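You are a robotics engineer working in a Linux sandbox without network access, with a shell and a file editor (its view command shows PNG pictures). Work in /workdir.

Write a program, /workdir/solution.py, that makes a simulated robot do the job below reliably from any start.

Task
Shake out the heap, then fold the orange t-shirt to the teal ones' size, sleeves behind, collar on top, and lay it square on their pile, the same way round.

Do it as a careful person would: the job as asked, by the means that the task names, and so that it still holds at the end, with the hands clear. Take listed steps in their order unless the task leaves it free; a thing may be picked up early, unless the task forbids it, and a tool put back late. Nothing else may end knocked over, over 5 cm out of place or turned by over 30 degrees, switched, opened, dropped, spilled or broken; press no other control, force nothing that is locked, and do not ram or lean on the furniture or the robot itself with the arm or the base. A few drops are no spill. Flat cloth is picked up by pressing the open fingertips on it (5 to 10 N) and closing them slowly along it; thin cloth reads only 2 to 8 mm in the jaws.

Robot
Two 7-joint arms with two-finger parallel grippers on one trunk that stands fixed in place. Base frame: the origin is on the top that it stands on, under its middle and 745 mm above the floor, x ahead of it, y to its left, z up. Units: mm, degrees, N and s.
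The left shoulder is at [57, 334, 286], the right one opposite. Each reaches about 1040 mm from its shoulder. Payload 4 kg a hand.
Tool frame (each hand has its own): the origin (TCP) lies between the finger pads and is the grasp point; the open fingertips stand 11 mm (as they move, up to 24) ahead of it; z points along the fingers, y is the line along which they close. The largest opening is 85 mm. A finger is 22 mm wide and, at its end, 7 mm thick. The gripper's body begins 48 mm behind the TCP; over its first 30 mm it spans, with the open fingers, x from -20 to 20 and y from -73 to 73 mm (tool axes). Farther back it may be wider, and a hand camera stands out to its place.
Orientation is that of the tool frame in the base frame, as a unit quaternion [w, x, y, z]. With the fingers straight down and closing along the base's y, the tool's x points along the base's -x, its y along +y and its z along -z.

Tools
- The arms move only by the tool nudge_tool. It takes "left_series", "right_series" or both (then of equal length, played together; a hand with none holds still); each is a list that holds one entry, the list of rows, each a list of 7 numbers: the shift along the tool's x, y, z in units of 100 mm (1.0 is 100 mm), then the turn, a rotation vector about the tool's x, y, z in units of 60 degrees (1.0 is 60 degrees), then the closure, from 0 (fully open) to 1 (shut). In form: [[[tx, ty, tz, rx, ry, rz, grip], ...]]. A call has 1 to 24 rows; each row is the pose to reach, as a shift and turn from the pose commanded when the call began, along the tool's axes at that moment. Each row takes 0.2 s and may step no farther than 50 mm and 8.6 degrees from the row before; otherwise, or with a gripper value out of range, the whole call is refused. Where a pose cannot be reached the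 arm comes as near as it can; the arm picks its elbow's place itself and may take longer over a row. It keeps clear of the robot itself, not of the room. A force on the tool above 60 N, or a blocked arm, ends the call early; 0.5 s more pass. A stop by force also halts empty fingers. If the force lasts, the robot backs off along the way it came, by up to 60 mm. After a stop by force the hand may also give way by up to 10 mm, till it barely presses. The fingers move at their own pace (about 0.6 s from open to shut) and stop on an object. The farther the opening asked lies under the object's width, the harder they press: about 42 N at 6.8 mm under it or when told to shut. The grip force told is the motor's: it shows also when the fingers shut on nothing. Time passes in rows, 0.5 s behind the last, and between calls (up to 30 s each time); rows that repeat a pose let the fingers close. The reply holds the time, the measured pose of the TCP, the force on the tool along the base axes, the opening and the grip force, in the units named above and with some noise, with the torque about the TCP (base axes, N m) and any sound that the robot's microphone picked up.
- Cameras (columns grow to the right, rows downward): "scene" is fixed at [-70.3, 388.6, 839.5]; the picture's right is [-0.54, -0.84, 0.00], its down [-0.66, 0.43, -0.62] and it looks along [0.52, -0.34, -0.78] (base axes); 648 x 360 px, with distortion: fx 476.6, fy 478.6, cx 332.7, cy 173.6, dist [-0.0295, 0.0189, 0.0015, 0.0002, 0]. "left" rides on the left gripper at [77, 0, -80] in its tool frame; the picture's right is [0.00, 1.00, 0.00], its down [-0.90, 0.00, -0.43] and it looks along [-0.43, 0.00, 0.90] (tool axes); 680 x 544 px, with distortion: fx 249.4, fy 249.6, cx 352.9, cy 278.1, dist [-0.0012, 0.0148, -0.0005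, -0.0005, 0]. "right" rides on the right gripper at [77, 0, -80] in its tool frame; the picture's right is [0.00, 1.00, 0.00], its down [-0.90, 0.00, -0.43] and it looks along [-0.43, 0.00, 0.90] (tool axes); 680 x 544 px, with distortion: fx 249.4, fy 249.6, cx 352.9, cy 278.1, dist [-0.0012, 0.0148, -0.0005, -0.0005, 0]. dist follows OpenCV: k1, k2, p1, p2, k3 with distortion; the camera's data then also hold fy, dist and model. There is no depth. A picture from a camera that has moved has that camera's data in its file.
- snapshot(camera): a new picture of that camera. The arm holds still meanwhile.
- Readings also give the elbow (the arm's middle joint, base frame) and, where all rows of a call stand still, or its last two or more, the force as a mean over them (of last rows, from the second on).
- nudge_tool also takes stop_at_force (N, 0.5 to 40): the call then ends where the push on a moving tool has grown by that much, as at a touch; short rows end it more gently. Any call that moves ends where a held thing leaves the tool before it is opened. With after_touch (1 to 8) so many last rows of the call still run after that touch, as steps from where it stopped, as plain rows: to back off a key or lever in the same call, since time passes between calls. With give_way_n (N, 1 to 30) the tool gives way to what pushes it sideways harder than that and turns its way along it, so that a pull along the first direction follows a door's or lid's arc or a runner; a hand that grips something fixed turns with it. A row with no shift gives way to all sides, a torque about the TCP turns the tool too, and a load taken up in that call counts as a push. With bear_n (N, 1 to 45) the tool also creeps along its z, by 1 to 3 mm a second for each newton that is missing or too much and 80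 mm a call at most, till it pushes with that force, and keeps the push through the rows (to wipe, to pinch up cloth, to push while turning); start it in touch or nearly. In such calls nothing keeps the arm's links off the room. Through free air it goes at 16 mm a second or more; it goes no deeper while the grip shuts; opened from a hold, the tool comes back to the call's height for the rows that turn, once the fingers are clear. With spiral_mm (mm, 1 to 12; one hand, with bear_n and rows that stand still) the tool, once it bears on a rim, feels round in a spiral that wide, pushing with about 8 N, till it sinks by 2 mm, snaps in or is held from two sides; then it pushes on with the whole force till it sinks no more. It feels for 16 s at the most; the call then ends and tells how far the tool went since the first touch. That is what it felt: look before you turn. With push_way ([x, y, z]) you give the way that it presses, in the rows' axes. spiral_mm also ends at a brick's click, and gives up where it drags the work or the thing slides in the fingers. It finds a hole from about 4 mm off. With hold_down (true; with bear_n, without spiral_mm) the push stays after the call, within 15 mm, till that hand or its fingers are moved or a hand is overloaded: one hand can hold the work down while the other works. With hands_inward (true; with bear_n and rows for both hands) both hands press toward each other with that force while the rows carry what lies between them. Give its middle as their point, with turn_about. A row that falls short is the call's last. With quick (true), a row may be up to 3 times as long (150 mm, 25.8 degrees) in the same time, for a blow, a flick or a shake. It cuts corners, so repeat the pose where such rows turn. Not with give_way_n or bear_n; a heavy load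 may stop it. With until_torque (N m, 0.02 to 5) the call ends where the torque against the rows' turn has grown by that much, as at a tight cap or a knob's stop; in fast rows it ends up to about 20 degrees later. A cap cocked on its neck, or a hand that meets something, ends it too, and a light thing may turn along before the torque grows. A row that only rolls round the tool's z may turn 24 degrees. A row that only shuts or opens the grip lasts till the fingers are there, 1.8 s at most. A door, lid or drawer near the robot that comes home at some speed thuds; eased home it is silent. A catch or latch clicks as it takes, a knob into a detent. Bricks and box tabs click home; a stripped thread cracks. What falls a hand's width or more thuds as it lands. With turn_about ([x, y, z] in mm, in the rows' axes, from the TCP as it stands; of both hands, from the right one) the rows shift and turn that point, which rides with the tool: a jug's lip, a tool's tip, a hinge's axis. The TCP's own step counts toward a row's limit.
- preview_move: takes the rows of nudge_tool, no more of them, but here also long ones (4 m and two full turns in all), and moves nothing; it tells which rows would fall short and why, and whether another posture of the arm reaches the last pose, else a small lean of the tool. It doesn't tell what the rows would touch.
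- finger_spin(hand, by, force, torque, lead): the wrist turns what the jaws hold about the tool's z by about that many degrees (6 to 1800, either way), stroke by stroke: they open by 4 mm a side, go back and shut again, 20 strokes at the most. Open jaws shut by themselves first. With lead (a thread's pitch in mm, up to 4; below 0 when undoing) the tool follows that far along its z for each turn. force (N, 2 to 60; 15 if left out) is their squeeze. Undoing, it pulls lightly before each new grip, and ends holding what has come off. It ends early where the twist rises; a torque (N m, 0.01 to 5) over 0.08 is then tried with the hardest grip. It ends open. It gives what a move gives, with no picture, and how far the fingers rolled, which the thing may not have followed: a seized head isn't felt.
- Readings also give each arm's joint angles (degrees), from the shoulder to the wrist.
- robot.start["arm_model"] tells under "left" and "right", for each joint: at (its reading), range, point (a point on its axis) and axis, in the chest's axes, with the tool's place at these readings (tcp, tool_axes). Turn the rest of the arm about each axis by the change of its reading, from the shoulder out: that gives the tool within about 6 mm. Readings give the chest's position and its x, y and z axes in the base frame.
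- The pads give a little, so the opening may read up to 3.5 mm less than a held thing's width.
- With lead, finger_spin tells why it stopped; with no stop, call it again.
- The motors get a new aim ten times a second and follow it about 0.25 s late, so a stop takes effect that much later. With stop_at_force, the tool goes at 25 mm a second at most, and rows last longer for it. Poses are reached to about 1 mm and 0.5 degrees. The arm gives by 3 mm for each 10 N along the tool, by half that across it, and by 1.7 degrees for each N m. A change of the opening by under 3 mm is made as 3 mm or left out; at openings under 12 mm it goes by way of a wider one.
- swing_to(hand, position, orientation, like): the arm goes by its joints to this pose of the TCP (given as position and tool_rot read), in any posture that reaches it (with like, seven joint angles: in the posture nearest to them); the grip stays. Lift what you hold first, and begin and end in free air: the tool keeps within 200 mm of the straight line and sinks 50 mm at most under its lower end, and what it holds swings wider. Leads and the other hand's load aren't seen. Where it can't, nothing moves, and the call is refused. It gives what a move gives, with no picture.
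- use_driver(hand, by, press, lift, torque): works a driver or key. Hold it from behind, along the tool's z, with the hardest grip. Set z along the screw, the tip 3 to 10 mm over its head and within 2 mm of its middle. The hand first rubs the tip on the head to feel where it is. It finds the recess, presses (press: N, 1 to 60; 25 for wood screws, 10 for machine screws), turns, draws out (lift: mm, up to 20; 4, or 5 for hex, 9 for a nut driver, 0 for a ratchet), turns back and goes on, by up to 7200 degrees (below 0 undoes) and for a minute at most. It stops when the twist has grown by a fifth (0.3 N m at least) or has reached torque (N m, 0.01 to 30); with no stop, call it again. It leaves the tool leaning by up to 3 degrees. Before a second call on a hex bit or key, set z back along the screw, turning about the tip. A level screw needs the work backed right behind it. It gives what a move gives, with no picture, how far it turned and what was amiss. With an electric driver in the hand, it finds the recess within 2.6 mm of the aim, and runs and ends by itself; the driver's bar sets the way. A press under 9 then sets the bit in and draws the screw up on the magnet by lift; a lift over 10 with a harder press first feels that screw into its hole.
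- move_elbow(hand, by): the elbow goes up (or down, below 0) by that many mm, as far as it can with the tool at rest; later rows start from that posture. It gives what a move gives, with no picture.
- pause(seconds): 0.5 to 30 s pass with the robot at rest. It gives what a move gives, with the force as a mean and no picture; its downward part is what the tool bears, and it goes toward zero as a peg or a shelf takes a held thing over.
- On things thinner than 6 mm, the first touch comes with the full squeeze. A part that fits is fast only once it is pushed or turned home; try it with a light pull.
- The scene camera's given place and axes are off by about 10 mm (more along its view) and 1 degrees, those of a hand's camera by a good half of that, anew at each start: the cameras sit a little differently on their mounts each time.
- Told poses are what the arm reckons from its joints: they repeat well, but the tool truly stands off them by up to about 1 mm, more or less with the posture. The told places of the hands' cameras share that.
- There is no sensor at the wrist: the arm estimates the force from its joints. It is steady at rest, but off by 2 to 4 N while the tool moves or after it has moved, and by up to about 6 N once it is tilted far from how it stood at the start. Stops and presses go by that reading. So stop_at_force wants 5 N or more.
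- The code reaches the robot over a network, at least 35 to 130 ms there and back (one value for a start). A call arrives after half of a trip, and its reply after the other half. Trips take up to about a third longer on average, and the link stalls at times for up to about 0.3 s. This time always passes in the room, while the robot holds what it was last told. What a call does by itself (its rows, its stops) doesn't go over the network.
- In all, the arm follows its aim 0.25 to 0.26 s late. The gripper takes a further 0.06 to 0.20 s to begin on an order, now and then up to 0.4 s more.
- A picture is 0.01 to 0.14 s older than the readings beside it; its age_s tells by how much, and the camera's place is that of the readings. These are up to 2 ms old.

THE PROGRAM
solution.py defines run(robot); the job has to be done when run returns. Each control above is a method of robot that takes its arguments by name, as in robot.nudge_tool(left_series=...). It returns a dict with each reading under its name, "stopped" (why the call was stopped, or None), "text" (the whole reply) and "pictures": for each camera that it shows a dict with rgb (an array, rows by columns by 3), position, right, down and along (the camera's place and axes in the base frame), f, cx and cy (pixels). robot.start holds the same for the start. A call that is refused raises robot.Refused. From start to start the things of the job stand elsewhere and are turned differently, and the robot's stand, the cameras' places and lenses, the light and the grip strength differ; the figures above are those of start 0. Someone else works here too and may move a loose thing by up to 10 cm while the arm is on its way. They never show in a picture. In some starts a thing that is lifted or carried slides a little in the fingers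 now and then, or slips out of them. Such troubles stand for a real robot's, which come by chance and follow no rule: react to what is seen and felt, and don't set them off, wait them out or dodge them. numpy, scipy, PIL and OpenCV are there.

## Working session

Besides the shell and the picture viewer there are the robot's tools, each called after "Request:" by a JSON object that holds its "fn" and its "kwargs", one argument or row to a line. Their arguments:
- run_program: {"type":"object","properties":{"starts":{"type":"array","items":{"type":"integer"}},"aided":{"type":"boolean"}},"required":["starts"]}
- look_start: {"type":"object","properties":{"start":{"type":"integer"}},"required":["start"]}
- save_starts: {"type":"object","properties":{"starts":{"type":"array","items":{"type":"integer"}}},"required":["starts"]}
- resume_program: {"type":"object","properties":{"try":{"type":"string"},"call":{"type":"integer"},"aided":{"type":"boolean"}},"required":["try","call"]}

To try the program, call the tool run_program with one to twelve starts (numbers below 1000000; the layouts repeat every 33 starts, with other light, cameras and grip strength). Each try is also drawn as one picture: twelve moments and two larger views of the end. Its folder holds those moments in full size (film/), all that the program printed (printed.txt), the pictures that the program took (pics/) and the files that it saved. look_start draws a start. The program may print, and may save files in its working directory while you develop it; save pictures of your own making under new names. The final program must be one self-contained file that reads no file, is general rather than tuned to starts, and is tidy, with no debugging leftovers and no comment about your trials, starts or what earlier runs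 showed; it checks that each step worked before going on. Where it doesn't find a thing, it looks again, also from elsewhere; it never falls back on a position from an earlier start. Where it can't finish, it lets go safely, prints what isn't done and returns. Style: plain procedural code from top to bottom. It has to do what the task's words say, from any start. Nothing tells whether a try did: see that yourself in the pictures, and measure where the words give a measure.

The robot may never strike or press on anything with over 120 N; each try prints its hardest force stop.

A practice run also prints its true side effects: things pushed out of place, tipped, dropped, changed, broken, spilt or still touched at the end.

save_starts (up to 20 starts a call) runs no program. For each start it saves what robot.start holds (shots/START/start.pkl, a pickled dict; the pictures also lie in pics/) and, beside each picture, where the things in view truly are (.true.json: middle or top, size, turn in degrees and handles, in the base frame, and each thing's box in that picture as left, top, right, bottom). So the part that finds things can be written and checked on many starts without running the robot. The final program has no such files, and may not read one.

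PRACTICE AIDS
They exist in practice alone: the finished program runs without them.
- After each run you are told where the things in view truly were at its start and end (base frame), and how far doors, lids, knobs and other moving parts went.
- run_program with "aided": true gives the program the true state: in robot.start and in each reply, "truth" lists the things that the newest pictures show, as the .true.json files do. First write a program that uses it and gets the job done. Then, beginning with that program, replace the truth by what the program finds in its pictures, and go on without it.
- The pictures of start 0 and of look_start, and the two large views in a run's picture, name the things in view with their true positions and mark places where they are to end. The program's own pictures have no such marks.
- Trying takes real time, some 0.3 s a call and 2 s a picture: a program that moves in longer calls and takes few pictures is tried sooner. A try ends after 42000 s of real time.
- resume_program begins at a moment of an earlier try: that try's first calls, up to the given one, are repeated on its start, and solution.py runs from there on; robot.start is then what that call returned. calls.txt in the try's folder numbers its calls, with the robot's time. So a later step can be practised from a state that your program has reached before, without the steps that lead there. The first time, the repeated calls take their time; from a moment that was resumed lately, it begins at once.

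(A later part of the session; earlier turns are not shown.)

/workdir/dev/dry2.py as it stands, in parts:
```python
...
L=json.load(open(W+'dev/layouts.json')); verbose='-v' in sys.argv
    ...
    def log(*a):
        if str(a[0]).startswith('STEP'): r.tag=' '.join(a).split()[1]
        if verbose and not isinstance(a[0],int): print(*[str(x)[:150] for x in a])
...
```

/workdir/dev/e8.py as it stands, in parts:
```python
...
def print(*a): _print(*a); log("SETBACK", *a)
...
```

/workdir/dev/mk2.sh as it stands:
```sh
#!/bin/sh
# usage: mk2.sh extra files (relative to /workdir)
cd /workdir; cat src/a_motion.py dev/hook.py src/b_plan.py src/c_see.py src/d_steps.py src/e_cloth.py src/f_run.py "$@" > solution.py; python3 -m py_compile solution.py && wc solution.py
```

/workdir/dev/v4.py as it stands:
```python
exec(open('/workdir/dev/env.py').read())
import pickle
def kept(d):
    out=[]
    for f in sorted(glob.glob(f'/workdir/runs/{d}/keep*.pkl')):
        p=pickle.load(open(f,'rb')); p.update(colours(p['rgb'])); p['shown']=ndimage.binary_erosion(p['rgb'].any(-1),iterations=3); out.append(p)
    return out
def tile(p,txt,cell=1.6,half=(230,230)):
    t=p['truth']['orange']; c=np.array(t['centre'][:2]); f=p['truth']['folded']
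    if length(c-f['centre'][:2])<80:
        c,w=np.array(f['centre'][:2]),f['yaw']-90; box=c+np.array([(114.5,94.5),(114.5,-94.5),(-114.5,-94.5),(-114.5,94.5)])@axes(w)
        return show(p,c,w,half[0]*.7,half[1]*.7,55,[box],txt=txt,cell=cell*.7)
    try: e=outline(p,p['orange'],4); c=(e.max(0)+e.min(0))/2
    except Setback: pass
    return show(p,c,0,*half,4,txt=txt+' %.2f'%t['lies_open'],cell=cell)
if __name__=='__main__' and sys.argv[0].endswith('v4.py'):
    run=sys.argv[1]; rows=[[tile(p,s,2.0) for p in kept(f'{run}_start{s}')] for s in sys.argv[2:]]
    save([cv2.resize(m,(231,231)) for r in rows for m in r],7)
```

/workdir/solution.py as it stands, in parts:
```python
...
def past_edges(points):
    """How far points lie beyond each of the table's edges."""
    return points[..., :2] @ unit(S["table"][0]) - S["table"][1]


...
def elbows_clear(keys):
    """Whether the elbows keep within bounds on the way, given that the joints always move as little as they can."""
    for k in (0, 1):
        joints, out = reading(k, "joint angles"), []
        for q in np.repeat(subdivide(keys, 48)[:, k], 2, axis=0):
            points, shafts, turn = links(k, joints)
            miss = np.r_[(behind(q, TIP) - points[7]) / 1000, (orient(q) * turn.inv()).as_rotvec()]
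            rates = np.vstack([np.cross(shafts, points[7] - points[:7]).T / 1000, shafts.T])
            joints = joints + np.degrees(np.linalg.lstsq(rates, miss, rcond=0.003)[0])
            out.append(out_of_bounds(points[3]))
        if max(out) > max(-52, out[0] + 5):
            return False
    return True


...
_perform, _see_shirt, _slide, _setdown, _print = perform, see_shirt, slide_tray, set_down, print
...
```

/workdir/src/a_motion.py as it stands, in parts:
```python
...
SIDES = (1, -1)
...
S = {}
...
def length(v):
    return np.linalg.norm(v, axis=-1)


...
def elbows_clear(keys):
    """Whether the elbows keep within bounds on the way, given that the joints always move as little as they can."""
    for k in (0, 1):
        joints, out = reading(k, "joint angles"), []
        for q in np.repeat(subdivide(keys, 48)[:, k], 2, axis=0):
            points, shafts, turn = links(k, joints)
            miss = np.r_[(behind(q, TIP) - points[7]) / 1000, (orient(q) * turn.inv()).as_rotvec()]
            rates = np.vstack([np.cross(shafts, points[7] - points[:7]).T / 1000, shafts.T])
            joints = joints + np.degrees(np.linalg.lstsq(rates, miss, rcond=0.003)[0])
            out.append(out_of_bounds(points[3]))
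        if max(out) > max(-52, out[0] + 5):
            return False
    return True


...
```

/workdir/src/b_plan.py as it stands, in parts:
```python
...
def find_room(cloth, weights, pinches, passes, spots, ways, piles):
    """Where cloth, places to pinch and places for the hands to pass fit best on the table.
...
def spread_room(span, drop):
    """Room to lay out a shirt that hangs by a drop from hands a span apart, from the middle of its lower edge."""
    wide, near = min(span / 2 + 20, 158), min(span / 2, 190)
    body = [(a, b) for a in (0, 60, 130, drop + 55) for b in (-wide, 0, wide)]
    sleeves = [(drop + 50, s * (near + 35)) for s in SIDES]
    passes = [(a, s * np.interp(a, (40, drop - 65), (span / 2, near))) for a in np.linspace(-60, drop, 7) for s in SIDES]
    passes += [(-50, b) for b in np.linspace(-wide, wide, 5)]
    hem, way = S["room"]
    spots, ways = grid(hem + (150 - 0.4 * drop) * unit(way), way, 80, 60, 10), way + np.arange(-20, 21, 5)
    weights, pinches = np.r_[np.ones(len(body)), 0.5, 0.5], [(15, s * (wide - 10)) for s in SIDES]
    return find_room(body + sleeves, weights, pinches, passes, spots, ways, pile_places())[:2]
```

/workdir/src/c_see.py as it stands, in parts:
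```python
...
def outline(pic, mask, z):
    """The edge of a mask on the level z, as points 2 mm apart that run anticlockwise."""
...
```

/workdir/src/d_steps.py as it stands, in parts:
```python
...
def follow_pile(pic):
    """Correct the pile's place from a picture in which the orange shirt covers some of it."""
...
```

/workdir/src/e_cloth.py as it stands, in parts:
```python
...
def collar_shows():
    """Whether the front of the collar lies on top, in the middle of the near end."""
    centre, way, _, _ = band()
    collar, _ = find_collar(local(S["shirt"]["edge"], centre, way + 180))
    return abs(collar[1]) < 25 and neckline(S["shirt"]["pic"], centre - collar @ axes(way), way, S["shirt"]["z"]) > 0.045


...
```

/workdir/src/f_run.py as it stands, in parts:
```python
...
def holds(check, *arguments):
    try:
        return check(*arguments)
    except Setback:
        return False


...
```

View /workdir/pics/v.png

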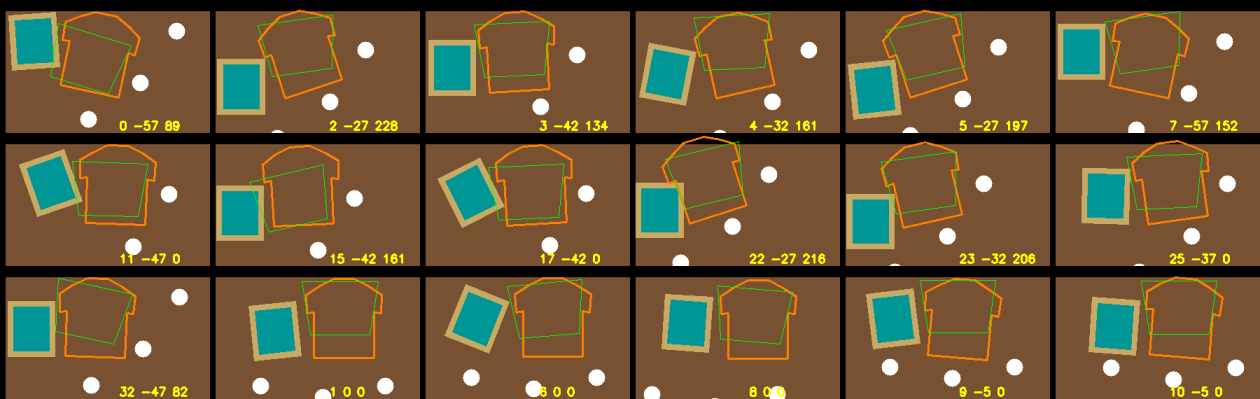

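```bash
cd /workdir && python3 - <<'E'
p='src/b_plan.py'; s=open(p).read()
s=s.replace('''    weights, pinches = np.r_[np.ones(len(body)), 0.5, 0.5], [(15, s * (wide - 10)) for s in SIDES]
    return find_room(body + sleeves, weights, pinches, passes''','''    pinches = [(a, s * b) for a, b in ((15, wide - 10), (drop + 15, near + 15)) for s in SIDES]
    return find_room(body + sleeves, np.r_[np.ones(len(body)), 0.5, 0.5], pinches, passes''')
open(p,'w').write(s)
E
sh dev/mk2.sh dev/e8.py; export OMP_NUM_THREADS=1; timeout 25 python3 -u dev/dry2.py 9 -v | grep REP | head -3
sed -i 's/^BUND=.*/BUND=mir([(110,80),(100,90),(-85,90),(-110,55),(-90,10)])/; s/^FLAT=.*/FLAT=[(-10,160),(240,160),(235,195),(330,200),(385,132),(425,55),(405,10)]/; s/^STRIP=.*/STRIP=[(-10,86),(406,92),(425,55),(405,10)]/' dev/dry2.py
(timeout 500 python3 dev/dry2.py 2 15 22 23 3 11 17) > /tmp/d1.txt 2>&1 & timeout 520 python3 dev/dry2.py 0 4 5 7 9 12 20 25 > /tmp/d2.txt 2>&1; wait; cat /tmp/d1.txt /tmp/d2.txt | grep -v 'collar is not' | cut -c1-360
cat > dev/h4.py <<'E'
exec(open('/workdir/dev/v4.py').read())
for s in "99 101 121 116 131 107 109 112 117 119 120".split():
    K=kept(f'012_start{s}'); tags=[l.split()[1] for l in open(f'/workdir/runs/012_start{s}/log.txt') if l.startswith('REP') and ' open ' in l]; out=[]; way=L[str(int(s)%33)]['a']
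    for p,tag in zip(K,tags):
        S['pile']=dict(p['pile']); z={'half':15,'pile':58,'back':58}.get(tag,6); on=z>50
        S.setdefault('shirt',{}).update(pic=p,edge=outline(p,p['orange'],z),way=S['pile']['way'] if on else way,z=z)
        if on: c0=S['pile']['centre']; follow_pile(p); out.append('moved%.0f'%length(c0-S['pile']['centre']))
        f={'shake':[is_spread],'flat':[is_flat],'left':[is_side_folded,1],'right':[is_side_folded,-1],'half':[is_folded],'pile':[is_on_pile],'back':[is_on_pile]}.get(tag)
        if f: out.append(tag+('+' if holds(*f) else '-NO'))
        if on: out.append('collar'+('+' if collar_shows() else '-NO'))
    print(s,*out)
E
python3 dev/h4.py
```

```text
 1324  8516 62558 solution.py
REP heap t 13 cov 0.73 [114.  94.] 35.0 [535. 560. 265. 530.]
REP shake t 37 cov 2.31 hem 312 edge -36
REP flat t 55 cov 3.25 tall 413 edge -8 [157.0, 157.0, 158.0, 198.0, 145.0] [158.0, 157.0, 158.0, 198.0, 143.0]
2 cpu 19 t 149 start[0,0,0,8,7] tray[2,8,0,25,16] shake[0,0,0,19,29] flat[0,0,0,30,20] left[0,0,0,17,18] right[20,0,0,14,19] half[0,0,0,21,22] pile[0,0,0,28,16]
15 cpu 23 t 149 start[0,0,0,8,22] tray[8,0,0,18,11] shake[0,51,0,19,33] flat[0,8,0,42,27] left[0,0,0,15,13] right[0,0,0,14,19] half[0,0,0,9,27] pile[0,0,0,28,16]
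22 cpu 24 t 150 start[0,0,0,10,8] tray[0,3,0,23,16] shake[0,37,0,23,32] flat[0,18,0,30,26] left[0,0,0,26,13] right[0,0,0,22,19] half[0,0,0,21,18] pile[0,0,0,31,16]
23 cpu 22 t 149 start[0,0,0,8,23] tray[3,6,0,23,16] shake[0,24,0,22,33] flat[0,0,0,31,24] left[0,0,0,27,15] right[0,0,0,16,19] half[0,0,0,18,17] pile[0,0,0,30,16]
3 cpu 26 t 146 start[0,0,0,9,7] tray[4,0,0,17,18] shake[0,0,0,15,33] flat[0,0,0,38,23] left[0,0,0,14,14] right[0,0,0,13,19] half[0,0,0,13,28] pile[0,0,0,27,14]
11 cpu 22 t 118 start[0,0,0,6,7] shake[0,0,0,9,28] flat[0,51,0,40,28] left[0,0,0,18,12] right[0,0,0,10,19] half[0,0,0,18,26] pile[0,0,0,17,14] tray[0,0,0,1,7]
17 cpu 22 t 119 start[0,0,0,7,7] shake[0,277,0,13,30] flat[0,47,0,40,28] left[0,0,0,18,12] right[0,0,0,10,19] half[0,0,0,13,23] pile[0,0,0,23,14] tray[0,0,0,12,6]
0 cpu 21 t 143 start[0,0,0,8,7] tray[1,0,0,18,20] shake[0,0,0,16,21] flat[0,0,0,24,19] left[1,0,0,25,15] right[0,0,0,26,20] half[0,0,0,23,17] pile[0,0,0,17,16]
4 cpu 25 t 143 start[0,0,0,10,7] tray[3,0,0,19,21] shake[0,0,0,11,24] flat[0,0,0,34,26] left[0,0,0,15,17] right[0,0,0,23,20] half[0,0,0,19,18] pile[0,0,0,19,23]
5 cpu 20 t 148 start[0,0,0,13,7] tray[1,0,0,26,19] shake[0,28,0,19,31] flat[0,0,0,27,18] left[0,0,0,17,18] right[5,0,0,15,19] half[0,0,0,23,15] pile[0,0,0,29,19]
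7 cpu 20 t 142 start[0,0,0,17,7] tray[0,0,0,17,20] shake[0,0,0,17,26] flat[0,0,0,31,23] left[0,0,0,19,16] right[0,0,0,20,20] half[0,0,0,25,17] pile[0,0,0,23,18]
9 cpu 22 t 117 start[0,0,0,21,7] shake[0,0,0,25,33] flat[0,0,0,18,20] left[0,0,0,17,19] right[0,0,0,14,16] half[0,0,0,27,27] pile[0,0,0,37,15] tray[0,0,0,29,7]
12 cpu 18 t 121 start[0,0,0,18,15] shake[0,0,0,14,26] flat[0,0,0,25,31] left[0,0,0,13,19] right[0,0,0,20,13] half[0,0,1,39,30] pile[0,0,0,31,23] tray[0,0,0,19,15]
20 cpu 21 t 121 start[0,0,0,34,8] shake[0,0,0,28,35] flat[0,0,0,26,27] left[0,0,0,25,14] right[0,0,0,9,17] half[0,0,1,24,20] pile[0,0,0,36,51] tray[0,0,0,25,8]
fold_side: an elbow would swing out too far.
25 cpu 21 t 119 start[0,0,0,10,7] shake[0,0,0,13,30] flat[0,27,0,35,26] left[0,0,0,21,13] right[0,0,0,14,20] half[0,0,0,16,18] pile[0,0,0,27,16] tray[0,0,0,16,8]
99 shake+ flat+ left+ right+ half+ moved0 pile+ collar+ moved0 back+ collar+
101 shake+ flat-NO left-NO right-NO half-NO half-NO moved0 pile-NO collar-NO moved0 back-NO collar-NO
121 shake+ flat-NO left-NO right-NO half-NO half-NO moved0 pile-NO collar-NO moved0 back-NO collar-NO
116 shake-NO flat-NO left-NO right-NO half-NO half-NO moved0 pile-NO collar-NO
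131 shake+ flat+ left-NO right+ half+ half+ moved0 pile+ collar+ moved0 back+ collar+
107 shake+ flat+ left+ right+ half+ moved0 pile+ collar+
109 shake+ flat+ left+ right+ half+ moved0 pile+ collar+
112 shake+ flat+ left+ right+ half+ moved0 pile+ collar+
117 shake+ flat+ left+ right+ half+ moved0 pile+ collar+
119 shake+ flat-NO left+ right-NO half+ moved0 pile+ collar+
120 shake+ flat+ left+ right+ half+ moved0 pile-NO collar+
```

```bash
cd /workdir && export OMP_NUM_THREADS=1; sed -i "s/^        S\['pile'\]=dict(p\['pile'\]);/        t=p['truth']['orange']; way=heading(np.array(t['neck'][:2])-np.array(t['own_corners'])[:2,:2].mean(0))+4 if tag=='flat' else way\n&/" dev/h4.py; python3 dev/h4.py | grep -E '^(101|121|116|119)' & 
python3 - <<'E'
p='/workdir/solution.py'; s=open(p).read()
s=s.replace("        if max(out) > max(-52, out[0] + 5):","        if max(out) > -62: _print('EL',S.get('tag'),k,round(out[0]),round(max(out)),points[3].round(),past_edges(points[3]).round())\n        if max(out) > max(-52, out[0] + 5):")
open(p,'w').write(s)
E
python3 dev/dry2.py 25 13 | cut -c1-150; wait
```

```text
101 shake+ flat+ left+ right-NO half-NO half-NO moved0 pile-NO collar-NO moved0 back-NO collar-NO
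121 shake+ flat+ left+ right-NO half-NO half-NO moved0 pile-NO collar-NO moved0 back-NO collar-NO
116 shake-NO flat-NO left-NO right-NO half-NO half-NO moved0 pile-NO collar-NO
119 shake+ flat+ left+ right+ half+ moved0 pile+ collar+
EL left 1 -338 181 [ -13. -372.  698.] [-231. -987. -574. -103.]
fold_side: an elbow would swing out too far.
Not done: the collar is not seen in the middle on top.
25 cpu 17 t 119 start[0,0,0,10,7] shake[0,0,0,13,30] flat[0,27,0,35,26] left[0,0,0,21,13] right[0,0,0,14,20] half[0,0,0,16,18] pile[0,0,0,27,16] tray[
Not done: the collar is not seen in the middle on top.
13 cpu 17 t 120 start[0,0,0,27,7] shake[0,0,0,23,23] flat[0,0,0,24,17] left[0,0,0,16,17] right[0,0,0,18,16] half[0,0,0,27,27] pile[0,0,0,28,23] tray[0
```

```bash
cd /workdir && export OMP_NUM_THREADS=1; python3 dev/dry2.py 25 -t | grep -E '^(left|EL|fold)' | head -9 | cut -c1-110; python3 - <<'E'
p='src/a_motion.py'; s=open(p).read()
s=s.replace('''            joints = joints + np.degrees(np.linalg.lstsq(rates, miss, rcond=0.003)[0])
''','''            change = np.degrees(np.linalg.lstsq(rates, miss, rcond=0.003)[0])
            joints = joints + change / max(1, np.abs(change).max() / 15)
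''')
open(p,'w').write(s)
E
sh dev/mk2.sh dev/e8.py; python3 dev/dry2.py 25 | cut -c1-200
```

```text
left 2 [[253, -34, 293, 83, 1, -2, 70], [492, -193, 286, 140, 4, 1, 70]] [0.0, 0.0, 0.0, 2.0, 5.0]
left 2 [[236, 29, 196, 113, 2, -4, 55], [480, -116, 193, 141, 2, 0, 55]] [0.0, 0.0, 0.0, 5.0, 5.0]
left 2 [[210, 106, 99, 143, 2, -3, 40], [471, -43, 99, 143, 0, 0, 40]] [0.0, 0.0, 0.0, 5.0, 5.0]
left 8 [[198, 90, -1, 143, 3, -2, 3], [460, -59, -1, 143, 1, -1, 3]] [0.0, 0.0, 0.0, 5.0, 5.0]
left 7 [[138, 11, 16, 139, 0, -21, 3], [368, -181, 16, 143, -10, -9, 3]] [0.0, 0.0, 0.0, 21.0, 13.0]
left 2 [[138, 11, 19, 139, 0, -21, 30], [368, -181, 19, 143, -10, -9, 30]] [0.0, 0.0, 0.0, 21.0, 13.0]
EL left 1 -338 181 [ -13. -372.  698.] [-231. -987. -574. -103.]
fold_side: an elbow would swing out too far.
left 2 [[138, 11, 22, 139, 0, -21, 30], [368, -181, 22, 143, -10, -9, 30]] [0.0, 0.0, 0.0, 21.0, 13.0]
 1325  8524 62622 solution.py
Not done: the collar is not seen in the middle on top.
25 cpu 18 t 118 start[0,0,0,10,7] shake[0,0,0,13,30] flat[0,27,0,35,26] left[0,0,0,25,13] right[0,0,0,14,19] half[0,0,0,16,19] pile[0,0,0,27,16] tray[0,0,0,16,8]
```

```bash
cd /workdir && mkdir -p old/013 && cp src/* solution.py old/013/
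```

```text
(no output)
```

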